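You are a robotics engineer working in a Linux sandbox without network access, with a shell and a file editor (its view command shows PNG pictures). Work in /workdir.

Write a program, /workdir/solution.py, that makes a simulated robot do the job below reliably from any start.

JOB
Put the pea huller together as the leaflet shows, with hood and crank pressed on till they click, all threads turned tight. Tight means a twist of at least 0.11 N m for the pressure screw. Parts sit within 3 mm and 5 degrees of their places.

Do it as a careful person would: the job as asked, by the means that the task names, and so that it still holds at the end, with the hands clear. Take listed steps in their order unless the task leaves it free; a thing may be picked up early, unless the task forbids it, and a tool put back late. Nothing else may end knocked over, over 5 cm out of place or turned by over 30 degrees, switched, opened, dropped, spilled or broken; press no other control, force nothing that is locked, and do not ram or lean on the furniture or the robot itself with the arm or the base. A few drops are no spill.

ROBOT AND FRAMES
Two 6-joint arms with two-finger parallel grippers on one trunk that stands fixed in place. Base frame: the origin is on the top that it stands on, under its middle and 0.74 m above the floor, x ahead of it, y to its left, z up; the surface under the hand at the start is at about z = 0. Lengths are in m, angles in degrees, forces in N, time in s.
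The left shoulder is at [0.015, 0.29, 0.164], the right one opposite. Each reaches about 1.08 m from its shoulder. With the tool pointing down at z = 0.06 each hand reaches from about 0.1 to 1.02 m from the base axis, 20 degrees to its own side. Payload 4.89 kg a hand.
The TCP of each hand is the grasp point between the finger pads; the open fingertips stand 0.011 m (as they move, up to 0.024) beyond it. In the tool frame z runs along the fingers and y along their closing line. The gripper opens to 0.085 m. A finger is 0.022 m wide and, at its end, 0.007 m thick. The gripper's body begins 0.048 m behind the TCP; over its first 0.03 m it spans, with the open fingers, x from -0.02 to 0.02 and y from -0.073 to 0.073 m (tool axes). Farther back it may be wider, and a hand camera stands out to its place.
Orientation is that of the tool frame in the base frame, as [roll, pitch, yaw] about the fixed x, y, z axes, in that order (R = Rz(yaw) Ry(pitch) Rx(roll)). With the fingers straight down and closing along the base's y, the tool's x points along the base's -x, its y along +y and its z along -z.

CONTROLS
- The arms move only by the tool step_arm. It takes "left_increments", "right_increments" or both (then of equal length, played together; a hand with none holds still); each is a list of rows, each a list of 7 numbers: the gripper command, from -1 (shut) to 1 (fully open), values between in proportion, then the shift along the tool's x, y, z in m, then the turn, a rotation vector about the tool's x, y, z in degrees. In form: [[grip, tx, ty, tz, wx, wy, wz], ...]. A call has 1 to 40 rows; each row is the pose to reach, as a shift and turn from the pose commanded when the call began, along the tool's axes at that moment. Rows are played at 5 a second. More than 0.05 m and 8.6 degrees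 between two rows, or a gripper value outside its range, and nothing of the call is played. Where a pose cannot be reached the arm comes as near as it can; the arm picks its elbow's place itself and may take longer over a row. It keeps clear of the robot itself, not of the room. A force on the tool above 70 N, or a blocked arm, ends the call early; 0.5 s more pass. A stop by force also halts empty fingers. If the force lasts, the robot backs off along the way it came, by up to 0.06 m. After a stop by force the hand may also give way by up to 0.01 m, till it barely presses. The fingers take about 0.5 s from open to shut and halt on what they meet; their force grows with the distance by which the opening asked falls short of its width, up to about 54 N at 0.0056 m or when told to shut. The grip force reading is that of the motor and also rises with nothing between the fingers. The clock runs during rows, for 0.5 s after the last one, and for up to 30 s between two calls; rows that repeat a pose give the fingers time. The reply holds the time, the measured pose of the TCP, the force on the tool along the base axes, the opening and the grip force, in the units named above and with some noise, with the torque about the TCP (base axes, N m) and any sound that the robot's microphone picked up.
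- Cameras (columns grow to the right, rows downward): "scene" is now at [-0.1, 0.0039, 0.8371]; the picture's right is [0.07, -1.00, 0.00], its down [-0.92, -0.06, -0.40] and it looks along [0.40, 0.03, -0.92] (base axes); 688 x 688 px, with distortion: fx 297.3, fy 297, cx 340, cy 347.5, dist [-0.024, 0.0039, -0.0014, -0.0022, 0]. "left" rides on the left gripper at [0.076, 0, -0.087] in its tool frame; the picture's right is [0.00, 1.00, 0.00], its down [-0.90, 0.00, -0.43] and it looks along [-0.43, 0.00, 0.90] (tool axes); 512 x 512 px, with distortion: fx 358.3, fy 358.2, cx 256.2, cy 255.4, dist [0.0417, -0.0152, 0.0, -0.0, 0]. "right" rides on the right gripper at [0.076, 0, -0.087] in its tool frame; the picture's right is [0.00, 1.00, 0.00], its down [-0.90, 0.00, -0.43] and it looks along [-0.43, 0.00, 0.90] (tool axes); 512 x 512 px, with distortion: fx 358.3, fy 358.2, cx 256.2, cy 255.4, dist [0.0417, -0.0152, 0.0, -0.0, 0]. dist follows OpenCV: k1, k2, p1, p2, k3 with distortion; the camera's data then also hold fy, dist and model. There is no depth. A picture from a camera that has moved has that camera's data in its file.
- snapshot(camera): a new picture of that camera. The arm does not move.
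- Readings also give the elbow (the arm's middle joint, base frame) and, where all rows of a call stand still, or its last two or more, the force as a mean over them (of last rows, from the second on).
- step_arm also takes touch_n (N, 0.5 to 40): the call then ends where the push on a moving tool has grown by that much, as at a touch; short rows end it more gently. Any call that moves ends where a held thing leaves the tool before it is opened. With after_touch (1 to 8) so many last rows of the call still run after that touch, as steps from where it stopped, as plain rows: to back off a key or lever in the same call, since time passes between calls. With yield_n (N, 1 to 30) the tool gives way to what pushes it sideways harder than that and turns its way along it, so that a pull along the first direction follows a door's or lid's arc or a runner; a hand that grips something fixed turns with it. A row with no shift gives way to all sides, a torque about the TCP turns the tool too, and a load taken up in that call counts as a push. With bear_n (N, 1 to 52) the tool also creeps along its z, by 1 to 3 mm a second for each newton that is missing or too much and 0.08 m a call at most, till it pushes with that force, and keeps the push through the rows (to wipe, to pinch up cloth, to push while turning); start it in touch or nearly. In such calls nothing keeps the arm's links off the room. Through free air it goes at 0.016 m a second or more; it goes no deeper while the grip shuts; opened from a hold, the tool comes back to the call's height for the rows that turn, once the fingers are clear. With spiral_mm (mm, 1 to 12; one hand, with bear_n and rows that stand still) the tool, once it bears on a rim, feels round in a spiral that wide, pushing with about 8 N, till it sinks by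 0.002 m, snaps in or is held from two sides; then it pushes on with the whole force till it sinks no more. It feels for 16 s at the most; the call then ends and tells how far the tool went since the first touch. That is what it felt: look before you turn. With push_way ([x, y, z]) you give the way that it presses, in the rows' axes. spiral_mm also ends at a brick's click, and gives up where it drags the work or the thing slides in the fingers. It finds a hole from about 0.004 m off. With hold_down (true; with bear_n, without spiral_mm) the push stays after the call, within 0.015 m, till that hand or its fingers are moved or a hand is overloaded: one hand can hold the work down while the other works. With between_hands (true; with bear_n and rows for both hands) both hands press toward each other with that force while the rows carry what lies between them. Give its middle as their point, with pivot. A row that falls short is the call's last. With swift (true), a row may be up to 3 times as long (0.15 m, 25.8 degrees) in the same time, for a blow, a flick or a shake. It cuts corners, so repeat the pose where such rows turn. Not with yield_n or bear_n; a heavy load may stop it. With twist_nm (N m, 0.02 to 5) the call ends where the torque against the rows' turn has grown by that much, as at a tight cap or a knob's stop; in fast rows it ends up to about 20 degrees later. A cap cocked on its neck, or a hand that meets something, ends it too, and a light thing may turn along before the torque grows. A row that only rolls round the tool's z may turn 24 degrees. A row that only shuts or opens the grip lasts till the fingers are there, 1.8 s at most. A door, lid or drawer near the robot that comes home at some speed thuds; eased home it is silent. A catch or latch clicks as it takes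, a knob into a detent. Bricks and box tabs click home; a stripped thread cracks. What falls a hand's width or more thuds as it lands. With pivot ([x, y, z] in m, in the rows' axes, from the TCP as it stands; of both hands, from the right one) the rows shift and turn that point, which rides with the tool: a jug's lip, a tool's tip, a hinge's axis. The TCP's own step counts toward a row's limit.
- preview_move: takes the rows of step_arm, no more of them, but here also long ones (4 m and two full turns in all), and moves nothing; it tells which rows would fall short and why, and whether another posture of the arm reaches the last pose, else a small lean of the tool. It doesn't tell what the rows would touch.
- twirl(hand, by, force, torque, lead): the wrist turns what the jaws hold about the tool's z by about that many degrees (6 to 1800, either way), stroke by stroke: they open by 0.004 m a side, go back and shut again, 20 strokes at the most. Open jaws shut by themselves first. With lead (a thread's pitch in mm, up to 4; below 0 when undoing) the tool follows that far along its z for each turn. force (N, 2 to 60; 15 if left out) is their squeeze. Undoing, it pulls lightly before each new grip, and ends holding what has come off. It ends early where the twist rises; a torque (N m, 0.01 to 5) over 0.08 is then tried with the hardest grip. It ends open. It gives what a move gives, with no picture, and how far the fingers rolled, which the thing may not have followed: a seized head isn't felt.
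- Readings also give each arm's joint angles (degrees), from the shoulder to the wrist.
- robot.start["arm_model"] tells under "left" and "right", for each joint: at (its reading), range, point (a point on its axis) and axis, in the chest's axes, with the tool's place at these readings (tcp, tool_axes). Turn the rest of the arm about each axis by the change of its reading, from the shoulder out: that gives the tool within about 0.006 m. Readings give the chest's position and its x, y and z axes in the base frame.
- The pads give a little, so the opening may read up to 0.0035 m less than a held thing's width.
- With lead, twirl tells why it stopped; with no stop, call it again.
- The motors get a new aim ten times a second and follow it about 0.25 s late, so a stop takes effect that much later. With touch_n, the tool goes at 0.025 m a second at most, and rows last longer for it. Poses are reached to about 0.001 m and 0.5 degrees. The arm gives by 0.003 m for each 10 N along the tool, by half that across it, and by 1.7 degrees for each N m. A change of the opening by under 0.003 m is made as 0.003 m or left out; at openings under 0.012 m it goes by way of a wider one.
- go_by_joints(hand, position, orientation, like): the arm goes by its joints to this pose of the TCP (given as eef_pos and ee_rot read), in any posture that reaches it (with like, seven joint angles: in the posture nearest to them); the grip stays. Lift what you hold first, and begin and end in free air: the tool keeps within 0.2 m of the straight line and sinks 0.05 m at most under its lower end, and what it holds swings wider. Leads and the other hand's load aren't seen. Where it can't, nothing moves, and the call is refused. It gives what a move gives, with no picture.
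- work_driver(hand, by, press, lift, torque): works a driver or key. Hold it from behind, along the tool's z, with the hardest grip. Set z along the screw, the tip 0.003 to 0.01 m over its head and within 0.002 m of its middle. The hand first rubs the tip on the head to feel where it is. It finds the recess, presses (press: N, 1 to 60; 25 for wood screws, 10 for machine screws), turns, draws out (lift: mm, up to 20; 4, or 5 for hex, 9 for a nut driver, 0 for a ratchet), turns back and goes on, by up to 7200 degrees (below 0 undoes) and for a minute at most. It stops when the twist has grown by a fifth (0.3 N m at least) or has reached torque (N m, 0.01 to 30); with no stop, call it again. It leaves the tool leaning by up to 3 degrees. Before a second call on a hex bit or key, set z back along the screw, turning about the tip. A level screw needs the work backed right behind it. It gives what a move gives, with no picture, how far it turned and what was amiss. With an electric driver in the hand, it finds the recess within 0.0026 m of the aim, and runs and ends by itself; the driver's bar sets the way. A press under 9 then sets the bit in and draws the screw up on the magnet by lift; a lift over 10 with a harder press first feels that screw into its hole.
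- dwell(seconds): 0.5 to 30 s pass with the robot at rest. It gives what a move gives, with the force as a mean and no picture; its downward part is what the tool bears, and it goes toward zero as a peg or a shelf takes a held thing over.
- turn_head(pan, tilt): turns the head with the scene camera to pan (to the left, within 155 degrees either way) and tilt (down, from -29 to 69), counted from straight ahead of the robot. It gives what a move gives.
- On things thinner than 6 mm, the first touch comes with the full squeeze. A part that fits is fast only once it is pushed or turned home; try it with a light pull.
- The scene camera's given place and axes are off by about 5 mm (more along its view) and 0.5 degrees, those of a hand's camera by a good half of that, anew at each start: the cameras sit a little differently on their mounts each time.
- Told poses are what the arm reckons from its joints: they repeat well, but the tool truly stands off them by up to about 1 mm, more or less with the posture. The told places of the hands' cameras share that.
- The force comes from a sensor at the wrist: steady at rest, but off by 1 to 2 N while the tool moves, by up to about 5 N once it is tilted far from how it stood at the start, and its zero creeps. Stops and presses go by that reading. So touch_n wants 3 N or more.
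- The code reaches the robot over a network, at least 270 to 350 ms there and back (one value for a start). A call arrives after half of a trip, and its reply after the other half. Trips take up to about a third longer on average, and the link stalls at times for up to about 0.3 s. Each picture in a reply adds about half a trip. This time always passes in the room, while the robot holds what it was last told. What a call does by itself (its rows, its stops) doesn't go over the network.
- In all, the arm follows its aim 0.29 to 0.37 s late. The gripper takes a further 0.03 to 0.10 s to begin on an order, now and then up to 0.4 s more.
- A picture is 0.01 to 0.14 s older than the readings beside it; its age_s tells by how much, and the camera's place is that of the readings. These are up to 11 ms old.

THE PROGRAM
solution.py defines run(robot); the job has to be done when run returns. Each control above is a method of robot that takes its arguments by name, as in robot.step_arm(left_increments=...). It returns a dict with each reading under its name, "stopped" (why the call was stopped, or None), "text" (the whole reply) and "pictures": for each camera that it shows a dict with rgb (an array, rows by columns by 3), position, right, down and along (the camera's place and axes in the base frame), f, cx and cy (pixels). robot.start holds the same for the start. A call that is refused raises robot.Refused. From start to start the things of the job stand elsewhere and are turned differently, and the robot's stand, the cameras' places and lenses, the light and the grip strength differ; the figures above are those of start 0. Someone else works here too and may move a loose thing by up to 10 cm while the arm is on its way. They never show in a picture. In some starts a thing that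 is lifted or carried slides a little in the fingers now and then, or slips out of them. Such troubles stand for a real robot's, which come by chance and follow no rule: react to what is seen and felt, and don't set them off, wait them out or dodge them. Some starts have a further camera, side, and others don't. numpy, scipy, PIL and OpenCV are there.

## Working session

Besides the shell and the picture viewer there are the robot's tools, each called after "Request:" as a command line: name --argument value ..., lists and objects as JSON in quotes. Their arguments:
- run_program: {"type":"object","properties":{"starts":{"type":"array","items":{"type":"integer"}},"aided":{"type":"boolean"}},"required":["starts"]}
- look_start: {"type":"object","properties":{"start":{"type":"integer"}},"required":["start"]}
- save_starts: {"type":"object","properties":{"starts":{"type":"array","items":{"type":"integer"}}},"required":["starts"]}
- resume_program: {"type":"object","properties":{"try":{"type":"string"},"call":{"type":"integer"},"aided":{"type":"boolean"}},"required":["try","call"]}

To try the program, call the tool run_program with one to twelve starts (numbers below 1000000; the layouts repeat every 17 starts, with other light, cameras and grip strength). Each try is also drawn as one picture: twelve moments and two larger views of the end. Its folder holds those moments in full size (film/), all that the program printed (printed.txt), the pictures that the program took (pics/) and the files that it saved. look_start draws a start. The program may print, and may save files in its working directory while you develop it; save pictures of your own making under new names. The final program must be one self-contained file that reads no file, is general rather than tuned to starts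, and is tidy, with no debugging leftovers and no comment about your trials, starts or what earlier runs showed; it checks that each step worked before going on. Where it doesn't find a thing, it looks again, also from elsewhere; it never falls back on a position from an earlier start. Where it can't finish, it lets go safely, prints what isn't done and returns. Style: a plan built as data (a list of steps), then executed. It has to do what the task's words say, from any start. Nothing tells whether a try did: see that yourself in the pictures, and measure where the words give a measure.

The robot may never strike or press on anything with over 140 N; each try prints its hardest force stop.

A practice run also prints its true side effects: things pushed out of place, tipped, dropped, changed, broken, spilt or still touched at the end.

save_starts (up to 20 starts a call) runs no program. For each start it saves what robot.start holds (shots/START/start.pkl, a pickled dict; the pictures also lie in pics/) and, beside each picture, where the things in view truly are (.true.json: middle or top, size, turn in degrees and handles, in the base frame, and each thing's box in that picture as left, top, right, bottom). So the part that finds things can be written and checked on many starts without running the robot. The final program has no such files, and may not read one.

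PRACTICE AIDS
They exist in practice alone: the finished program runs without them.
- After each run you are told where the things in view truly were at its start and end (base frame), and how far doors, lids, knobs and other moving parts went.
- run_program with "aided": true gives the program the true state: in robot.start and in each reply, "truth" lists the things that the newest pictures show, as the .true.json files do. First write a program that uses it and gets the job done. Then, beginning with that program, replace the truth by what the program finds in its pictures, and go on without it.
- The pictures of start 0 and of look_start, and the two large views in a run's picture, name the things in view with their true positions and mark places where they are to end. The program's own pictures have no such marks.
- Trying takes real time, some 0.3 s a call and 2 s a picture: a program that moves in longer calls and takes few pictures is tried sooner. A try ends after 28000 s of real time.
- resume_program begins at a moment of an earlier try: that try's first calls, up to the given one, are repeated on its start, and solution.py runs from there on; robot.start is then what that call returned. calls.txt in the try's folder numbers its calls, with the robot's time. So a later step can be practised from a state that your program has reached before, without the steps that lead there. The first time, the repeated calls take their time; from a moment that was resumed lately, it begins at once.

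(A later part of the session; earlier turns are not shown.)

```bash
cd /workdir; ls; wc -l src/*; cat build.sh; ls runs | tail -5
```

```text
build.sh
dev
pics
runs
shots
solution.py
src
start0
tmp
  239 src/s1_geometry.py
  115 src/s2_shapes.py
  128 src/s3_vision.py
  202 src/s4_finding.py
  191 src/s5_arm.py
   79 src/s6_parts.py
  157 src/s7_scene.py
  425 src/s8_job.py
 1536 total
#!/bin/bash
cd /workdir
cat src/s[0-9]_*.py > tmp/clean.py
cat tmp/clean.py "$@" > solution.py
python3 -c "import solution" && echo built
027_start3
027_start5
027_start6
027_start7
027_start9
```

```bash
cd /workdir; cat src/s1_geometry.py src/s2*.py src/s3*.py
```

```text
"""Assembles the pea huller with two arms and their hand cameras.

Lengths are in mm and angles in degrees; only Arm and View speak the robot's metres.
"""
import re
from collections import Counter, namedtuple
from contextlib import suppress
from functools import cached_property, lru_cache
from itertools import product

import cv2
import numpy as np
from scipy.spatial import ConvexHull
from scipy.spatial.transform import Rotation


# ---------------------------------------------------------------- poses

def pose(x=0.0, y=0.0, z=0.0, yaw=0.0, pitch=0.0, roll=0.0):
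    T = np.eye(4)
    T[:3, :3] = Rotation.from_euler("xyz", [roll, pitch, yaw], degrees=True).as_matrix()
    T[:3, 3] = x, y, z
    return T


def twist(step):
    """The pose for a shift and a rotation vector."""
    T = np.eye(4)
    T[:3, :3] = Rotation.from_rotvec(step[3:], degrees=True).as_matrix()
    T[:3, 3] = step[:3]
    return T


def step_between(A, B):
    """The shift and rotation vector from A to B, in the axes of A."""
    D = inv(A) @ B
    return np.r_[D[:3, 3], Rotation.from_matrix(D[:3, :3]).as_rotvec(degrees=True)]


def apart(A, B):
    step = step_between(A, B)
    return norm(step[:3]), norm(step[3:])


def apply(T, points):
    return np.asarray(points) @ T[:3, :3].T + T[:3, 3]


def unit(v):
    return v / np.maximum(norm(v, axis=-1, keepdims=True), 1e-12)


def wrap(angle):
    return (angle + 180) % 360 - 180


def bearing(v):
    return np.degrees(np.arctan2(v[..., 1], v[..., 0]))


def tilt(T):
    """How far a tool is from pointing straight down."""
    return np.degrees(np.arccos(np.clip(-T[..., 2, 2], -1, 1)))


def at_height(T, z):
    return pose(z=z - T[2, 3]) @ T


def tool(x, y, z, look=0.0, lean=0.0):
    """A tool pointing down, its camera facing the bearing `look`; `lean` tips the fingers that way."""
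    return pose(x, y, z, look, -lean) @ DOWN


def least(gaps):
    """The smallest of some gaps; it takes no more of them once one is closed."""
    smallest = np.inf
    for gap in gaps:
        smallest = min(smallest, gap)
        if smallest <= 0:
            break
    return smallest


inv, norm = np.linalg.inv, np.linalg.norm
DOWN = np.diag([-1.0, 1.0, -1.0, 1.0])
DIRECTIONS = np.array([pose(yaw=137.5 * k, pitch=np.degrees(np.arcsin(k / 100)))[:3, 0] for k in range(-100, 101)])
QUARTER_TURNS = [twist(np.r_[0, 0, 0, turn]) for turn in Rotation.create_group("O").as_rotvec(degrees=True)]


# ---------------------------------------------------------------- bodies

class Solid:
    """A convex body of one material between two polygons with equally many corners."""

    def __init__(self, lower, upper, material):
        a, b = np.array(lower, float), np.array(upper, float)
        a2, b2 = np.roll(a, -1, 0), np.roll(b, -1, 0)
        self.material, self.corners = material, np.vstack([a, b])
        normals = unit(np.vstack([np.cross(b2 - a, b - a2), np.cross(a, a2).sum(0), np.cross(b, b2).sum(0)]))
        anchors = np.vstack([a, a[0], b[0]])
        normals *= np.sign(np.sum(normals * (anchors - self.corners.mean(0)), 1))[:, None]
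        self.normals, self.offsets = normals, np.sum(normals * anchors, 1)
        side, each = normals[:-2], np.ones((len(a), 1))
        self.edges = (np.vstack([a, b, a]), np.vstack([a2, b2, b]), np.vstack([side, side, side]),
                      np.vstack([each * normals[-2], each * normals[-1], np.roll(side, 1, 0)]))

    def distance(self, points):
        return (points @ self.normals.T - self.offsets).max(1)

    def entry(self, eye, rays):
        """After how many of their lengths the rays from `eye` meet the body; infinite where they miss it."""
        rate = rays @ self.normals.T
        t = (self.offsets - self.normals @ eye) / np.where(np.abs(rate) < 1e-9, 1e-9, rate)
        near = np.where(rate < 0, t, 0).max(1)
        return np.where(near < np.where(rate >= 0, t, np.inf).min(1), near, np.inf)


def rectangle(x0, x1, y0, y1, z):
    return [(x0, y0, z), (x1, y0, z), (x1, y1, z), (x0, y1, z)]


def rounded(x, y, radius, z):
    signs = (1, 1), (-1, 1), (-1, -1), (1, -1)
    return [(sx * (x - radius) + radius * np.cos(a), sy * (y - radius) + radius * np.sin(a), z)
            for quarter, (sx, sy) in enumerate(signs) for a in (quarter + np.linspace(0, 1, 4)) * np.pi / 2]


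def circle(centre, axis, radius, corners=24):
    a = np.arange(corners) * 2 * np.pi / corners
    return centre + np.roll(np.c_[0 * a, np.cos(a), np.sin(a)], axis, 1) * radius * 1.005


def box(x0, x1, y0, y1, z0, z1, material):
    return Solid(rectangle(x0, x1, y0, y1, z0), rectangle(x0, x1, y0, y1, z1), material)


def rod(centre, axis, radius, start, end, material, end_radius=None):
    way = np.eye(3)[axis]
    return Solid(circle(centre + start * way, axis, radius), circle(centre + end * way, axis, end_radius or radius),
                 material)


class Shape:
    """A union of solids, with points along its edges and along flat marks such as holes."""

    def __init__(self, solids, marks=(), spacing=1.5):
        self.solids = solids
        edges = [solid.edges for solid in solids]
        for loop, normal in marks:
            normals = np.tile(np.array(normal, float), (len(loop), 1))
            edges.append((np.array(loop, float), np.roll(loop, -1, 0), normals, normals))
        start, end, left, right = (np.vstack(column) for column in zip(*edges))
        length = norm(end - start, axis=1)
        count = np.ceil(length / spacing).astype(int).clip(1)
        edge = np.repeat(np.arange(len(start)), count)
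        share = (np.arange(len(edge)) - (np.cumsum(count) - count)[edge] + 0.5) / count[edge]
        points, left, right = start[edge] + (end - start)[edge] * share[:, None], left[edge], right[edge]
        flat = np.all(left == right, 1)
        sharp = flat | (np.sum(left * right, 1) < 0.8)
        ways = left - right, right - left, left + right
        a, b, c = (self.distance(points + 0.1 * unit(way))[:, None] < 0 for way in ways)
        keep = ~(sharp & ~flat & ((a != b) & ~c)[:, 0]) & ~(a & b & c)[:, 0]
        self.outward = unit(np.where(c & a, ways[1], np.where(c & b, ways[0], ways[2])))[keep]
        self.points, self.left, self.right, self.sharp = points[keep], left[keep], right[keep], sharp[keep]
        self.along = ((end - start) / count[:, None])[edge][keep]
        self.corners = np.vstack([solid.corners for solid in solids])
        self.centre = (self.corners.min(0) + self.corners.max(0)) / 2
        self.radius = norm(self.corners - self.centre, axis=1).max()

    def distance(self, points):
        return np.min([solid.distance(points) for solid in self.solids], axis=0)

    def hides(self, eye, points):
        return np.any([solid.entry(eye, points - eye) < 1 for solid in self.solids], axis=0)

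    @cached_property
    def skin(self):
        """Points spread evenly over the surface, with their normals and materials."""
        hulls = [ConvexHull(solid.corners) for solid in self.solids]
        a, b, c = np.vstack([hull.points[hull.simplices] for hull in hulls]).transpose(1, 0, 2)
        normals = np.vstack([hull.equations[:, :3] for hull in hulls])
        materials = np.repeat([solid.material for solid in self.solids], [len(hull.simplices) for hull in hulls])
        area, k = np.cumsum(norm(np.cross(b - a, c - a), axis=1)), np.arange(400) + 0.5
        face = np.searchsorted(area, area[-1] * k / len(k))
        u, v = np.sqrt(k * 0.7549 % 1)[:, None], (k * 0.5698 % 1)[:, None]
        points = a[face] * (1 - u) + b[face] * u * (1 - v) + c[face] * u * v
        bare = self.distance(points + 0.3 * normals[face]) > 0
        return points[bare], normals[face][bare], materials[face][bare]

    @cached_property
    def material(self):
        """The material that covers most of it."""
        return Counter(self.skin[2]).most_common(1)[0][0]

    @cached_property
    def bulk(self):
        """The middle of what is made of that material."""
        corners = np.vstack([solid.corners for solid in self.solids if solid.material == self.material])
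        return (corners.min(0) + corners.max(0)) / 2

    @cached_property
    def exposure(self):
        """For each of the DIRECTIONS: which points of the skin the shape itself leaves in sight."""
        points, normals, _ = self.skin
        return np.array([~self.hides(self.centre + 300 * way, points + 0.3 * normals) for way in DIRECTIONS])

    def heights(self, T):
        z = apply(T, self.corners)[:, 2]
        return z.min(), z.max()

    def mismatch(self, A, B):
        """How far the shape at A sticks out of the shape at B."""
        return self.distance(apply(inv(B) @ A, self.points)).max()

    def outline(self, eye):
        """Indices of the edge points that show from `eye`."""
        a, b = (np.sum((eye - self.points) * normals, 1) > 0 for normals in (self.left, self.right))
        index = np.flatnonzero((a != b) | (self.sharp & a))
        return index[~self.hides(eye, self.points[index] + 0.2 * self.outward[index])]


def hidden(eye, points, bodies):
    """Which points one of the (shape, pose) pairs hides from `eye`."""
    out = np.zeros(len(points), bool)
    for shape, T in bodies:
        out[~out] = shape.hides(apply(inv(T), eye), apply(inv(T), points[~out]))
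    return out


def clearance(shape, T, bodies, enough=30.0):
    """The gap between a shape at T and the nearest of the (shape, pose) pairs."""
    gap = enough
    for other, U in bodies:
        M = inv(U) @ T
        if norm(apply(M, shape.centre) - other.centre) < shape.radius + other.radius + gap:
            gap = min(gap, other.distance(apply(M, shape.points[::2])).min(),
                      shape.distance(apply(inv(M), other.points[::3])).min())
    return gap


# ---------------------------------------------------------------- the things

BOTH = 1, -1
UP = 0, 0, 1


def frame_shape():
    """Its origin lies on the table midway between the slots; x points away from the pan."""
    solids = [box(-127.4, 45, -74.8, 74.8, 0, 7.5, "teal"), box(-16, -12, -51, 51, 7.5, 54, "teal"),
              box(-123.2, -119.4, -51.5, 51.5, 7.5, 13.3, "teal")]
    marks = []
    for s in BOTH:
        solids += [box(-23.8, 23.8, s * 51, s * 63, 7.5, 74.2, "teal"), rod((-34, s * 57, 0), 2, 10.5, 66, 85.8, "teal"),
                   box(-119.4, -30.2, s * 47.6, s * 51.5, 7.5, 13.3, "teal")]
        for t in BOTH:
            solids += [box(t * 6.5, t * 23.8, s * 51, s * 63, 74.2, 132, "teal"),
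                       Solid(rectangle(t * 6.5, t * 23.8, s * 51, s * 63, 132),
                             rectangle(t * 8, t * 22.3, s * 52.5, s * 61.5, 135.8), "teal")]
        marks += [(circle((-34, s * 57, 85.8), 2, 4, 16), UP)]
        marks += [(circle((x, s * 64.2, 8), 2, 5, 16), UP) for x in (-114.8, 35.8)]
    return Shape(solids, marks)


def pan_shape():
    (a, b), (c, d) = ([rounded(x - inset, y - inset, 7.7 - inset, z) for inset in (0, 1.4)]
                      for x, y, z in ((49.5, 45.7, 2.3), (50.1, 46.1, 35.5)))
    walls = [Solid([a[k], a[k - 1], b[k - 1], b[k]], [c[k], c[k - 1], d[k - 1], d[k]], "steel") for k in range(len(a))]
    floor, handle = Solid(rounded(45, 41.2, 3.2, 0), a, "steel"), box(-87.4, -49, -8.6, 8.6, 23.8, 32.7, "black")
    return Shape([*walls, floor, handle])


def chute_shape():
    solids = [box(-56, 14.8, -44, 44, 20, 21.8, "steel"), box(-56, 8, -6, 6, 21.8, 37.7, "steel"),
              box(-56, -54, -45.8, 45.8, 0, 20, "steel")]
    for s in BOTH:
        solids += [box(-56, 7.7, s * 43.6, s * 45.8, 20, 38, "steel"), box(-7, 7, s * 44, s * 64, 18, 21.8, "steel"),
                   rod((0, s * 57, 0), 2, 3.8, 0, 18, "steel")]
    return Shape(solids)


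def hood_shape():
    solids, marks = [box(-28, 28, -70, 70, 20.6, 26.1, "cream")], []
    for s in BOTH:
        solids += [box(s * 25.5, s * 28, -70, 70, 0, 20.6, "cream")]
        solids += [box(s * 13, s * 25.5, t * near, t * far, z, 20.6, "cream")
                   for t in BOTH for near, far, z in ((64, 70, 0), (51, 64, 7.8))]
        marks += [(circle((0, s * 57, z), 2, 4.3, 16), (0, 0, way)) for z, way in ((26.1, 1), (20.6, -1))]
    return Shape(solids, marks)


def roller_shape(material, stub_end):
    return Shape([rod((0, 0, 0), 1, 5.8, stub_end, 65.1, "steel"), rod((0, 0, 0), 1, 9, -48.8, 48.8, "steel"),
                  rod((0, 0, 0), 1, 15, -44.6, 44.6, material)])


SHAPES = {
    "frame": frame_shape(),
    "pan": pan_shape(),
    "white roller": roller_shape("white", -89.4),
    "black roller": roller_shape("black", -65.1),
    "block": Shape([box(-6.1, 6.1, -6.8, 6.8, 0, 29.5, "brass")]
                   + [box(-11, 11, s * 6.8, s * 10.4, 3.2, 29.5, "brass") for s in BOTH], spacing=1),
    "chute": chute_shape(),
    "hood": hood_shape(),
    "screw": Shape([rod((0, 0, 0), 2, 3.7, 0, 17, "steel"), rod((0, 0, 0), 2, 12.7, 17, 28, "red", 12.2)], spacing=1),
    "crank": Shape([rod((0, 0, 0), 1, 10, -23.8, 0, "teal"), box(0, 62, -23.8, -16.2, -6.1, 6.1, "teal"),
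                    rod((55, 0, 0), 1, 10, -69.4, -25.8, "wood")], [(circle((0, 0, 0), 1, 5.5, 16), (0, 1, 0))]),
    "roller rest": Shape([box(-58, 58, -85, 85, 0, 8, "wood")]
                         + [box(x - 2, x + 2, -33, 33, 8, 13, "wood") for x in (-47, -18, 18, 47)]),
    "screw holder": Shape([box(-50, 50, -20, 20, 0, 17, "wood")], [(circle((s * 27.5, 0, 17), 2, 4.5, 16), UP) for s in BOTH]),
    "leaflet": Shape([Solid(rectangle(0, 193, -210, 210, 0), rectangle(172, 176, -210, 210, 265), "white")], spacing=5),
}

SHOULDERS = {"left": np.array([60.0, 420.0]), "right": np.array([60.0, -420.0])}
ROBOT = Shape([rod((*xy, 0), 2, 75, 0, 230, "other") for xy in SHOULDERS.values()]
              + [rod((0, 0, 0), 2, 58, 0, 25, "other"), box(-40, 73, -29, 29, 0, 110, "other"),
                 rod((-35, 0, 0), 2, 45, 0, 500, "other")], spacing=8)
BERTH = Shape([rod((*xy, 0), 2, 92, 0, 230, "other") for xy in SHOULDERS.values()], spacing=8)  # For carried parts.
WALL = Shape([box(0, 100, -1500, 1500, 0, 1000, "other")], spacing=100)
UPPER_ARM = Shape([rod((0, 0, 0), 1, 64, -80, 80, "other"), rod((0, 0, 0), 2, 58, 0, 490, "other")], spacing=20)


# ---------------------------------------------------------------- the hand

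CAMERA = pose(76.4, 0, -86.6, yaw=90, roll=-25.5)
PALM = Shape([box(28, 101, -20, 20, -121, -79, "other"), box(-55, -30, -16, 16, -121, -83, "other"),
              rod((0, 0, 0), 2, 39, -190, -97, "other"), rod((0, 0, 0), 2, 50, -290, -190, "other")], spacing=4)


def fingertip(opening):
    """How far the fingertips stand beyond the TCP."""
    return np.sqrt(57.15 ** 2 - (opening / 2 - 6) ** 2) - 32.9


@lru_cache(maxsize=None)
def fingers_shape(opening):
    """The two fingers and their links in the tool frame."""
    def plate(half, *corners):
        return [Solid(*([(x, s * y, z) for y, z in corners] for x in (-half, half)), "other") for s in BOTH]

    def link(half, a, b, radius):
        way = unit(b - a) * radius
        across = way[::-1] * (1, -1)
        return plate(half, a - way + across, b + way + across, b + way - across, a - way - across)

    y, z = opening / 2, fingertip(opening)
    knuckle = np.array([y + 6.7, z - 44.5])
    swing = np.arcsin((y - 6) / 57.15) + np.radians(57.2)
    elbow = np.array([30.6, -83.9]) + 31.7 * np.array([np.sin(swing), np.cos(swing)])
    return Shape(plate(11, (y, z), (y + 7.2, z), (y + 7.2, z - 37.5), (y, z - 37.5))
                 + plate(8, (y + 7, z - 5), (y + 13, z - 18), (y + 16, z - 38), (y + 31, z - 52), (y + 1, z - 50))
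                 + link(18, np.array([12.7, -77.4]), knuckle, 6) + link(14, elbow, knuckle + (17.9, -6.5), 6)
                 + link(14, np.array([30.6, -83.9]), elbow, 8) + [box(-19, 19, -22, 22, -100, -64, "other")], spacing=3)


# ---------------------------------------------------------------- pictures

OPPONENTS = np.float32([[0.33, 0.34, 0.33], [1, -1, 0], [0, 0.8, -0.8]])


class View:
    """A picture of a hand camera, with the place of that camera and the parts of the arm that may show in it."""

    def __init__(self, picture, arm):
        self.arm, self.hand, self.rgb = arm, arm.T.copy(), picture["rgb"]
        self.hand[:3, :3] = Rotation.from_matrix(
            np.c_[picture["right"], picture["down"], picture["along"]] @ CAMERA[:3, :3].T).as_matrix()
        self.focal = np.array([picture["f"], picture.get("fy", picture["f"])])
        self.middle = np.array([picture["cx"], picture["cy"]])
        self.distortion = np.array(picture.get("dist", np.zeros(5)), float)
        self.own = [(fingers_shape(round(arm.opening)), self.hand), (UPPER_ARM, arm.links(self.hand)[0])]

    @property
    def T(self):
        return self.hand @ self.arm.mount

    @property
    def tone(self):
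        """Brightness, red against green and green against blue."""
        return cv2.transform(cv2.GaussianBlur(self.rgb.astype(np.float32) + 12, (0, 0), 0.7), OPPONENTS)

    def project(self, points):
        C = apply(inv(self.T), points)
        x, y = np.moveaxis((C[..., :2] / np.maximum(C[..., 2:], 1)).clip(-2, 2), -1, 0)
        k1, k2, p1, p2, k3 = self.distortion
        r = np.minimum(x * x + y * y, 3)
        gain = 1 + r * (k1 + r * (k2 + r * k3))
        return np.stack([x * gain + 2 * p1 * x * y + p2 * (r + 2 * x * x),
                         y * gain + 2 * p2 * x * y + p1 * (r + 2 * y * y)], -1) * self.focal + self.middle

    def shows(self, points, others=()):
        """Which points are in the picture and hidden neither by the arm nor by the (shape, pose) pairs."""
        uv = self.project(points)
        seen = np.all((uv > 4) & (uv < np.array(self.rgb.shape[1::-1]) - (5, 26)), 1) & (apply(inv(self.T), points)[:, 2] > 20)
        seen[seen] = ~hidden(self.T[:3, 3], points[seen], [*self.own, *others])
        return seen


Edges = namedtuple("Edges", "points gradient pixels offset contrast length")


def find_edges(shape, T, view, tone, reach, others):
    """For each edge point that shows: how far off, in pixels, the nearest edge of the picture lies."""
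    index = shape.outline(apply(inv(T), view.T[:3, 3]))
    index = index[view.shows(apply(T, shape.points[index] + 0.7 * shape.outward[index]), others)]
    if len(index) == 0:
        return Edges(*np.zeros((2, 0, 3)), np.zeros((0, 2)), *np.zeros((3, 0)))
    points = apply(T, shape.points[index])
    uv = view.project(points)
    along = view.project(apply(T, shape.points[index] + shape.along[index])) - uv
    length, along = norm(along, axis=1), unit(along)
    across = along[:, ::-1] * (1, -1)
    steps = np.arange(-reach - 1.5, reach + 1.75, 0.5)
    grid = uv[:, None] + steps[:, None] * across[:, None]
    profile = sum(cv2.remap(tone, np.float32(grid + k * along[:, None]), None, cv2.INTER_LINEAR,
                            borderMode=cv2.BORDER_REPLICATE) for k in (-1.5, 0, 1.5)) / 3
    slope = norm(profile[:, 2:] - profile[:, :-2], axis=2) / profile[..., :1].mean(1)
    before, middle, after, steps = slope[:, :-2], slope[:, 1:-1], slope[:, 2:], steps[2:-2]
    peaks = middle * ((middle >= before) & (middle > after))
    best = np.arange(len(uv)), np.argmax(np.sqrt(peaks) * np.exp(-0.5 * (steps / reach) ** 2), 1)
    fraction = (before - after)[best] / np.minimum((before - 2 * middle + after)[best], -1e-6)
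    gradient = np.stack([np.sum((view.project(points + 0.01 * way) - uv) * across, 1) / 0.01 for way in np.eye(3)], 1)
    return Edges(points, gradient, uv, steps[best[1]] + 0.25 * fraction.clip(-1, 1), peaks[best], np.minimum(length, 3) / 3)


def levers(axes, edges):
    """How the edge points move across their edges for each component of a twist in `axes`."""
    gradient = edges.gradient @ axes[:3, :3]
    return np.c_[gradient, np.radians(np.cross(apply(inv(axes), edges.points), gradient))]


def solve(J, edges, reach, slack, so_far):
    """A robust least-squares step; `slack` is how far each unknown is expected to stray in all."""
    offset = np.concatenate([e.offset for e in edges])
    trust = np.concatenate([np.minimum(e.contrast / 0.08, 1) ** 2 * e.length for e in edges])
    stiffness, step = np.maximum(slack, 1e-4) ** -2.0, np.zeros(len(slack))
    for _ in range(8):
        weight = trust / (1 + ((offset - J @ step) / (0.3 * reach)) ** 2)
        step = np.linalg.solve(J.T @ (J * weight[:, None]) + np.diag(stiffness), J.T @ (weight * offset) - stiffness * so_far)
    return step


def agreement(edges):
    """The share of the outline that lies on an edge of the picture."""
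    hits = sum(np.sum(e.length * (np.abs(e.offset) < 1.2) * np.minimum(e.contrast / 0.04, 1)) for e in edges)
    return hits / max(sum(np.sum(e.length) for e in edges), 10)


def support(edges):
    """How much of the pictures' strong edges the outline accounts for, counting each spot once."""
    cells = {}
    for k, e in enumerate(edges):
        for (u, v), hit in zip(e.pixels // 4, (np.abs(e.offset) < 1.2) * np.minimum(e.contrast / 0.15, 1)):
            cells[k, u, v] = max(cells.get((k, u, v), 0), hit)
    return sum(cells.values())


ON_TABLE, FREE = (20, 20, 0, 0, 0, 20), (20,) * 6


def fit(shape, T, views, slack=ON_TABLE, axes=None, others=(), reaches=(6, 4, 3, 2, 2)):
    """Moves a shape, by a twist in `axes`, onto the edges in the views. Returns its pose and those edges."""
    axes = pose(*apply(T, shape.centre)) if axes is None else axes
    local, total, tones = inv(axes) @ T, np.zeros(6), [view.tone for view in views]
    for reach in reaches:
        edges = [find_edges(shape, axes @ local, view, tone, reach, others) for view, tone in zip(views, tones)]
        step = solve(np.vstack([levers(axes, e) for e in edges]), edges, reach, np.array(slack, float), total)
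        axes, total = axes @ twist(step), total + step
    return axes @ local, edges


def calibrate(arm, T, views):
    """Finds the frame's pose and the camera's place on the hand together."""
    slack, total = np.array([20, 20, 0, 0, 0, 20, 3, 3, 4, 0.5, 0.5, 0.5]), np.zeros(12)
    tones = [view.tone for view in views]
    for reach in 8, 6, 4, 3, 2, 2, 1.5:
        edges = [find_edges(SHAPES["frame"], T, view, tone, reach, ()) for view, tone in zip(views, tones)]
        J = np.vstack([np.c_[levers(T, e), -levers(view.T, e)] for view, e in zip(views, edges)])
        step = solve(J, edges, reach, slack, total)
        T, arm.mount, total = T @ twist(step[:6]), arm.mount @ twist(step[6:]), total + step
    return T, agreement(edges)
```

```bash
cd /workdir; cat src/s4*.py src/s5*.py
```

```text
# ---------------------------------------------------------------- finding things by their colours

# Mean and spread of each material against the table: brightness, redness and yellowness, as logarithms.
COLOURS = {
    "table": [((0.0, 0.0, 0.0), (0.2, 0.04, 0.025))],
    "teal": [((-0.15, -0.84, 0.42), (0.3, 0.1, 0.07))],
    "steel": [((0.3, -0.34, 0.07), (0.3, 0.04, 0.025))],
    "black": [((-0.64, -0.31, 0.02), (0.25, 0.045, 0.025))],
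    "white": [((0.6, -0.32, 0.06), (0.28, 0.04, 0.025))],
    "cream": [((0.55, -0.28, 0.11), (0.28, 0.04, 0.025))],
    "wood": [((0.22, -0.16, 0.14), (0.25, 0.04, 0.025))],
    "brass": [((-0.08, -0.11, 0.5), (0.35, 0.07, 0.09)), ((-0.96, 0.28, 0.34), (0.3, 0.1, 0.13))],
    "red": [((-0.16, 0.56, -0.57), (0.3, 0.15, 0.1))],
}
MATERIALS = list(COLOURS)
HUES = np.float32([[0.33, 0.34, 0.33], [1, -1, 0], [-0.75, 1.55, -0.8]])


class Rays:
    """A view at half size as rays from the camera, with the hue of each and the spot where it meets the table."""

    def __init__(self, view):
        self.view, self.eye = view, view.T[:3, 3]
        rgb = cv2.pyrDown(view.rgb.astype(np.float32))
        self.size, self.glaring = rgb.shape[:2], rgb.min(2).ravel() > 235
        self.hue = np.log(rgb + 8).reshape(-1, 3) @ HUES.T
        pixels = 2.0 * np.mgrid[:self.size[1], :self.size[0]].T.reshape(-1, 1, 2)
        lens = np.c_[np.diag(np.r_[view.focal, 1])[:, :2], np.r_[view.middle, 1]]
        flat = cv2.undistortPoints(pixels, lens, view.distortion)[:, 0]
        self.rays = unit(np.c_[flat, np.ones(len(flat))]) @ view.T[:3, :3].T
        self.depth = self.eye[2] / np.maximum(-self.rays[:, 2], 0.1)
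        self.ground = (self.eye + self.rays * self.depth[:, None])[:, :2]

    def render(self, bodies):
        """The distance and the material that each ray meets first; -1 stands for one that is not known."""
        depth, material = self.depth.copy(), np.zeros(len(self.rays), int)
        for shape, T in [*bodies, *self.view.own, (ROBOT, np.eye(4))]:
            eye, rays = apply(inv(T), self.eye), self.rays @ T[:3, :3]
            for solid in shape.solids:
                middle = unit(solid.corners.mean(0) - eye)
                widest = (unit(solid.corners - eye) @ middle).min()
                near = np.flatnonzero(rays @ middle >= (widest if widest > 0 else -1))
                entry = solid.entry(eye, rays[near])
                first = entry < depth[near]
                depth[near[first]] = entry[first]
                plain = solid.material in COLOURS and shape is not SHAPES["leaflet"]
                material[near[first]] = MATERIALS.index(solid.material) if plain else -1
        return depth, material

    def matches(self):
        """For each material and ray: near 1 where no other material suits the hue better."""
        hue = self.hue - self.view.arm.table_hue
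        odds = np.float32([np.max([(1 + np.sum(((hue - mean) / spread) ** 2, 1) / 4) ** -3.5 / np.prod(spread)
                                   for mean, spread in blends], 0) for blends in COLOURS.values()])
        match = np.sqrt(odds / np.maximum(odds.max(0), 1))
        match[:, self.glaring] = [[name in ("steel", "white", "cream")] for name in MATERIALS]
        return match


def measure_table(arm, views):
    """Sets the table's hue for an arm's camera; returns spots of the table that the views show."""
    views = [Rays(view) for view in views]
    arm.table_hue = np.median(np.vstack([v.hue[np.abs(v.ground).max(1) < 450] for v in views]), 0)
    bare = [cv2.erode(np.uint8(v.matches()[0].reshape(v.size) > 0.9), np.ones((5, 5))).ravel() > 0 for v in views]
    return np.vstack([v.ground[mask] for v, mask in zip(views, bare)])


class Evidence(Rays):
    """What a view shows of each material beyond the things that are known."""

    def __init__(self, view, bodies, table):
        super().__init__(view)
        self.depth, material = self.render(bodies)
        self.behind = material
        off_table = (material == 0) & np.any((self.ground < table[0]) | (self.ground > table[1]), 1)
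        unknown = np.uint8((material < 0) | off_table).reshape(self.size)
        unknown[0] = unknown[-12:] = unknown[:, [0, -1]] = 1
        self.known = cv2.dilate(unknown, np.ones((5, 5))).ravel() == 0
        match = self.matches()
        self.gain = (match - np.take_along_axis(match, material.clip(0)[None], 0)) * self.known

    def weigh(self, shape, poses):
        """For each pose: the share of the surface that shows, and that share weighed by its evidence."""
        points, normals, names = shape.skin
        eyes = np.einsum("nij,ni->nj", poses[:, :3, :3], self.eye - poses[:, :3, 3])
        sight, up = np.float32(eyes[:, None] - points), np.float32(poses[:, 2, :3])
        distance = np.sqrt(np.einsum("npi,npi->np", sight, sight))
        facing = np.einsum("npi,pi->np", sight, np.float32(normals)).clip(0) / distance
        mirrors_table = 2 * facing * (up @ normals.T) < np.einsum("npi,ni->np", sight, up) / distance
        facing *= shape.exposure[np.argmax((eyes - shape.centre) @ DIRECTIONS.T, 1)]
        places = points @ poses[:, :3, :3].transpose(0, 2, 1) + poses[:, None, :3, 3]
        facing /= (1 - places[..., 2] / self.eye[2]).clip(0.5, 1) ** 2
        uv = (self.view.project(places) / 2 + 0.5).astype(int).clip(0, np.array(self.size[::-1]) - 1)
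        ray = uv[..., 1] * self.size[1] + uv[..., 0]
        materials = [MATERIALS.index(name) for name in names]
        facing *= np.where(self.behind[ray] == materials, 0.4, 1)
        gain = self.gain[materials, ray]
        excused = mirrors_table & (names == "steel") & (gain < 0.2)
        weight = facing * (self.known[ray] & (distance < self.depth[ray] + 6) & ~excused)
        return np.array([weight.mean(1), (weight * gain).mean(1)])

    def guesses(self, shape, stances, count, rng):
        """Poses that put a point of the shape on a ray which shows its material."""
        points, _, names = shape.skin
        gain = cv2.erode(self.gain[MATERIALS.index(shape.material)].reshape(self.size), np.ones((2, 2))).ravel()
        chance = gain.clip(0) ** 2 * np.minimum(self.depth, 600) ** 2 + 1e-9
        ray = rng.choice(len(chance), count, p=chance / chance.sum())
        poses = rng.choice(stances or [np.eye(4)], count)
        turns = rng.normal(size=(count, 4)) * ((0, 0, 1, 1) if stances else 1)
        poses[:, :3, :3] = Rotation.from_quat(turns).as_matrix() @ poses[:, :3, :3]
        lever = np.einsum("nij,nj->ni", poses[:, :3, :3], rng.choice(points[names == shape.material], count))
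        if stances:
            depth = (self.eye[2] - lever[:, 2] - poses[:, 2, 3]) / np.maximum(-self.rays[ray, 2], 0.1)
        else:
            depth = self.depth[ray] - 150 * rng.uniform(size=count) ** 2
        poses[:, :3, 3] = self.eye + self.rays[ray] * depth[:, None] - lever
        return poses


class Sighting(namedtuple("Sighting", "T aloft agreement support colour share doubt")):
    """A pose, with how well the edges and the colours bear it out and how much of each it accounts for."""

    def convinces(self, agreement=0.55):
        return self.agreement > agreement and self.colour > 0.25


class Search:
    """Looks for one shape in some views, among the things that are known."""

    def __init__(self, shape, views, bodies, table):
        self.shape, self.bodies, self.rng = shape, bodies, np.random.default_rng(0)
        self.evidence = [Evidence(view, bodies, table) for view in views]

    def weigh(self, poses):
        return sum(e.weigh(self.shape, poses) for e in self.evidence)

    def refine(self, T, aloft=False, doubt=None):
        """Fits a pose to the edges in the three views that show most of it. Unlikely poses carry a doubt."""
        best = sorted(self.evidence, key=lambda e: -e.weigh(self.shape, T[None])[0, 0] / norm(e.eye - T[:3, 3]))
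        T, edges = fit(self.shape, T, [e.view for e in best[:3]], FREE if aloft else ON_TABLE, others=self.bodies)
        shown, gain = self.weigh(T[None])[:, 0]
        if doubt is None:
            sunk = min(clearance(self.shape, T, self.bodies, 0), self.shape.heights(T)[0]) < -4
            doubt = 0.15 * aloft + 0.75 * sunk
        return Sighting(T, aloft, agreement(edges), support(edges), gain / max(shown, 0.05), gain, doubt)

    def distinct(self, poses, count):
        """The best poses that are not much alike."""
        shape, chosen = self.shape, []
        gap, turns, moments = 0.3 * shape.radius, poses[:, :3, :3], np.cov(shape.corners.T)
        spreads = (turns @ moments @ turns.transpose(0, 2, 1)).reshape(-1, 9)
        marks = np.c_[poses[:, :3] @ np.r_[shape.centre, 1], 2 * spreads / shape.radius, 2 * gap * turns[:, 2]]
        for k in np.argsort(-self.weigh(poses)[1]):
            if len(chosen) < count and np.all(norm(marks[chosen] - marks[k], axis=1) > gap):
                chosen.append(k)
        return poses[chosen]

    def roughly(self, stances, around, within):
        """Poses that suit the colours: in one of the stances or, with none given, anywhere."""
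        shape, centre = self.shape, np.r_[self.shape.centre, 1]
        poses = np.vstack([e.guesses(shape, stances, 2400 // len(self.evidence), self.rng) for e in self.evidence])
        if around is not None:
            gaps = norm(poses[:, :2] @ centre - around[:2], axis=1)
            poses = poses[gaps <= max(within, gaps.min())]
        stride = np.sign(ON_TABLE if stances else FREE) * np.repeat([0.3 * shape.radius, 0.3], 3)
        for count, scale in (40, 1), (30, 0.7), (20, 0.5), (12, 0.3), (10, 0.2), (8, 0.1):
            poses = np.repeat(self.distinct(poses, count), 20, 0)
            steps = self.rng.normal(size=(len(poses), 6)) * stride * scale
            steps[::20] = 0
            centres = poses[:, :3] @ centre + steps[:, :3]
            poses[:, :3, :3] = Rotation.from_rotvec(steps[:, 3:]).as_matrix() @ poses[:, :3, :3]
            poses[:, :3, 3] = centres - poses[:, :3, :3] @ centre[:3]
        return [(T, not stances) for T in self.distinct(poses, 6)]

    def variants(self, sighting, stances, aloft):
        """Poses that are easily mistaken for a sighting: a little shifted, or turned another way about its bulk."""
        T, bulk = sighting.T, self.shape.bulk
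        poses = [(pose(7 * np.cos(a), 7 * np.sin(a)) @ T, sighting.aloft) for a in np.radians(range(0, 360, 60))]
        heading = bearing(T[:2, np.argmin(np.abs(T[2, :3]))])
        for stance, yaw in product(stances, range(0, 360, 90)):
            poses.append((pose(*apply(T, bulk)[:2], 0, heading + yaw) @ pose(*-apply(stance, bulk)[:2]) @ stance, False))
        poses += [(T @ pose(*bulk) @ turn @ pose(*-bulk), True) for turn in QUARTER_TURNS if aloft]
        shares = self.weigh(np.array([T for T, _ in poses]))[1]
        return [variant for variant, share in zip(poses, shares) if share > 0.6 * shares.max()]

    def find(self, stances, aloft=False, around=None, within=60, known=()):
        """The likeliest pose in one of the stances or, with `aloft`, in any; `known` sightings compete too."""
        poses = self.roughly(stances, around, within) + (self.roughly((), around, within) if aloft else [])
        found = [*known, *(self.refine(*guess) for guess in poses)]
        best = self.best(found)
        for _ in range(3):
            found += [self.refine(*variant) for variant in self.variants(best, stances, aloft)]
            last, best = best, self.best(found)
            if self.shape.mismatch(best.T, last.T) < 2:
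                break
        return best

    def best(self, sightings):
        edges, colours = np.max([(s.support, s.share) for s in sightings], 0).clip(1e-6)
        return max(sightings, key=lambda s: s.agreement + s.support / edges + s.share / colours - s.doubt)


# ---------------------------------------------------------------- the arms

class Trouble(Exception):
    """A move or a check that did not go as planned."""


def line(A, B, pace=40.0):
    step = step_between(A, B)
    count = int(max(norm(step[:3]) / pace, norm(step[3:]) / 7.5)) + 1
    return [A @ twist(step * k / count) for k in range(1, count + 1)]


class Arm:
    WRIST, OFFSET, WIDEST = 242, 134, 85

    def __init__(self, robot, side, sounds):
        self.robot, self.side, self.sounds = robot, side, sounds
        self.sign, self.shoulder = 1 if side == "left" else -1, SHOULDERS[side]
        self.parking = tool(-270, self.sign * 780, 380, self.sign * 140)
        self.mount, self.table_hue, self.frame = CAMERA, None, None
        self.read(robot.start)
        self.aim, self.asked_opening, self.holding = self.T, self.opening, 0

    def call(self, control, **arguments):
        try:
            reply = getattr(self.robot, control)(**arguments)
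        except self.robot.Refused as refusal:
            raise Trouble(f"{control} was refused: {refusal}") from refusal
        self.sounds += re.findall(r"snap|click|pop", " ".join(re.findall(r"heard:.*", reply["text"])))
        return reply

    def read(self, reply):
        side = self.side
        self.T = pose(*np.array(reply[side + "_eef_pos"]) * 1000, *reply[side + "_ee_rot"][::-1])
        self.opening = reply[side + "_gripper_width"] * 1000
        self.text, self.stopped = reply["text"], reply.get("stopped") or ""

    # -------- moves

    def rows(self, path):
        rows, last = [], np.zeros(3)
        for T in path:
            step = step_between(self.aim, T)
            last = min(step[3:], step[3:] - 360 * unit(step[3:]), key=lambda turn: norm(turn - last))
            rows.append([min(2 * self.asked_opening / self.WIDEST - 1, 1.0), *(step[:3] / 1000), *last])
        return {self.side + "_increments": np.array(rows).tolist()}

    def play(self, path, **options):
        """One call of step_arm; keeps track of the pose that is commanded and of what the fingers hold."""
        self.read(self.call("step_arm", **self.rows(path), **options))
        gap, turn = apart(path[-1], self.T)
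        on_track = not (options or self.stopped) and gap < 1.5 and turn < 1
        self.aim = path[-1] @ twist(0.3 * step_between(path[-1], self.T)) if on_track else self.T
        if self.holding and (self.opening < self.holding - 4 or "left the tool" in self.stopped):
            self.holding = 0
            raise Trouble("it slipped out of the fingers")
        if self.stopped and "as was asked" not in self.stopped:
            raise Trouble(f"the {self.side} arm was stopped: {self.stopped}")

    def follow(self, path):
        """Moves through free air."""
        for first in range(0, len(path), 20):
            stretch = path[first:first + 20]
            self.play(line(self.aim, stretch[0])[:-1] + stretch)

    def settle(self, T, within):
        for _ in range(2):
            if max(apart(self.T, T) * np.array([1, 1.5])) > within:
                self.follow(line(self.aim, T) + [T])
        if max(apart(self.T, T)) > 4:
            raise Trouble(f"the {self.side} arm fell short of a pose")

    def go(self, T, pace=40.0, within=1.5):
        self.follow(line(self.aim, T, pace) + [T])
        self.settle(T, within)

    def travel(self, T, height, within=1.5):
        self.follow(self.route(T, height))
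        self.settle(T, within)

    def park(self):
        if apart(self.T, self.parking)[0] > 10:
            self.travel(self.parking, 330, within=4)

    def feel(self, T, force, pace=3.0):
        """Moves towards T till something resists twice at the same place. Returns the way left to T."""
        last = None
        for _ in range(6):
            self.play(line(self.aim, T, pace)[:40], touch_n=force)
            if self.stopped and last is not None and apart(last, self.T)[0] < 0.8 or apart(self.T, T)[0] < 1:
                break
            last = self.T
        return apart(self.T, T)[0]

    def bear(self, way, force):
        """Pushes on the spot along a direction of the base frame."""
        self.play([self.aim] * 6, bear_n=force, push_way=(way @ self.aim[:3, :3]).tolist())

    def grip(self, opening):
        self.asked_opening, self.holding = opening, 0
        self.play([self.aim] * 3)

    def grasp(self, width):
        self.grip(0)
        if abs(self.opening - width) > 3:
            raise Trouble(f"the fingers closed to {self.opening:.0f} mm instead of {width:.0f} mm")
        self.holding = max(self.opening, 1)

    def let_go(self, opening):
        self.grip(opening)
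        self.go(self.T @ pose(z=-45), pace=15, within=4)

    def twirl(self, torque, lead):
        """Turns a screw in; tells whether its twist rose to the torque."""
        self.read(self.call("twirl", hand=self.side, by=1440, force=15, torque=torque, lead=lead))
        self.aim, self.asked_opening, self.holding = self.T, self.opening, 0
        return "rose to the torque" in self.text

    def look(self):
        return View(self.call("snapshot", camera=self.side)["pictures"][self.side], self)

    # -------- what it can reach

    def posture(self, T):
        """For tool poses: the wrist's distance from the shoulder, the arm's heading and the wrist's roll."""
        wrist = T[..., :2, 3] - self.WRIST * T[..., :2, 2] - self.shoulder
        reach = norm(wrist, axis=-1)
        heading = bearing(wrist) + self.sign * np.degrees(np.arcsin(np.minimum(self.OFFSET / reach, 1)))
        look = bearing(np.stack([T[..., 1, 1] - T[..., 0, 0], -T[..., 0, 1] - T[..., 1, 0]], -1))
        return reach, heading, wrap(look - heading)

    def links(self, T):
        """For a tool pose: the pose of the upper arm and the middles of the three wrist housings."""
        base = pose(*self.shoulder, 164, self.posture(T)[1]) @ pose(y=-self.sign * 138)
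        third = T[:3, 3] - self.WRIST * T[:3, 2]
        second = third - 100 * unit(np.cross(T[:3, 2], base[:3, 1]))
        first = second + self.sign * 127 * base[:3, 1]
        ahead, _, up = apply(inv(base), first)
        span = np.hypot(ahead, up)
        bend = np.arccos(min((425 ** 2 - 392 ** 2 + span ** 2) / (2 * 425 * span), 1))
        return base @ pose(pitch=np.degrees(np.arctan2(ahead, up) - bend)), np.array([first, second, third])

    def room(self, T, opening, bodies):
        """The gap between the hand at T and the nearest body; negative where hand or wrist would touch the table."""
        fingers, wrist, radii = fingers_shape(round(opening)), self.links(T)[1], np.array([84, 64, 64])
        if fingers.heights(T)[0] < 1.2 or PALM.heights(T)[0] < 8 or np.any(wrist[:, 2] < radii + 5):
            return -1
        gaps = [np.min(shape.distance(apply(inv(U), wrist)) - radii) for shape, U in bodies if shape is not ROBOT]
        return min(clearance(fingers, T, bodies), clearance(PALM, T, bodies) - 5, *gaps)

    def effort(self, T):
        """For tool poses: 0 where they are upright and easy, more near the arm's limits and infinite beyond."""
        reach, _, roll = self.posture(T)
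        nearest = np.interp(T[..., 2, 3], (20, 120), (235, 190))
        strain = np.max([(300 - reach) / (300 - nearest), (reach - 750) / 110, (np.abs(roll) - 140) / 31], 0).clip(0)
        return np.where((strain > 1) | (tilt(T) > 66), np.inf, 2 * strain + tilt(T) / 15 + np.abs(roll) / 400)

    def route(self, T, height):
        """Up, round the shoulder at a height that is free, and down to T; the tool swings round upright."""
        ends = [at_height(end, max(end[2, 3], height)) for end in (self.aim, T)]
        states = []
        for end in ends:
            _, heading, roll = self.posture(end)
            spoke = end[:2, 3] - self.shoulder
            lean = step_between(tool(0, 0, 0, heading + roll), end)[3:]
            states.append(np.r_[norm(spoke), end[2, 3], bearing(spoke), heading + roll, lean])
        share = np.linspace(0, 1, 200)
        radius, z, angle, look, *lean = (states[0] + share[:, None] * (states[1] - states[0])).T
        lean = np.array(lean) * (1 - min(abs(look[-1] - look[0]) / 120, 1) * np.sin(np.pi * share))
        ahead = np.maximum(np.interp(share, (0, 1), (self.aim[0, 3], T[0, 3])), 380) - self.shoulder[0]
        way = np.c_[np.cos(np.radians(angle)), np.sin(np.radians(angle))]
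        places = np.c_[self.shoulder + way * np.minimum(radius, ahead / np.maximum(way[:, 0], 1e-3))[:, None], z]
        turns = np.c_[look, np.transpose(lean)]
        rows = np.max([norm(np.diff(places, axis=0), axis=1) / 40, norm(np.diff(turns, axis=0), axis=1) / 7,
                       np.abs(np.diff(angle)) / 7], axis=0)
        rows = np.r_[0, np.cumsum(rows + 1e-6)]
        marks = np.linspace(0, rows[-1], int(rows[-1]) + 2)[1:]
        samples = np.transpose([np.interp(marks, rows, column) for column in np.c_[places, turns].T])
        across = [tool(*s[:4]) @ twist(np.r_[0, 0, 0, s[4:]]) for s in samples]
        return line(self.aim, ends[0]) + across + line(ends[1], T)

    def can_reach(self, poses, height):
        """Whether the arm can travel to the first of the poses and go on through the others."""
        path = self.route(poses[0], height)
        picks = np.unique(np.linspace(0, len(path) - 1, 24).round().astype(int))
        try:
            return "fall short" not in self.call("preview_move", **self.rows([path[k] for k in picks] + poses[1:]))["text"]
        except Trouble:
            return False
```

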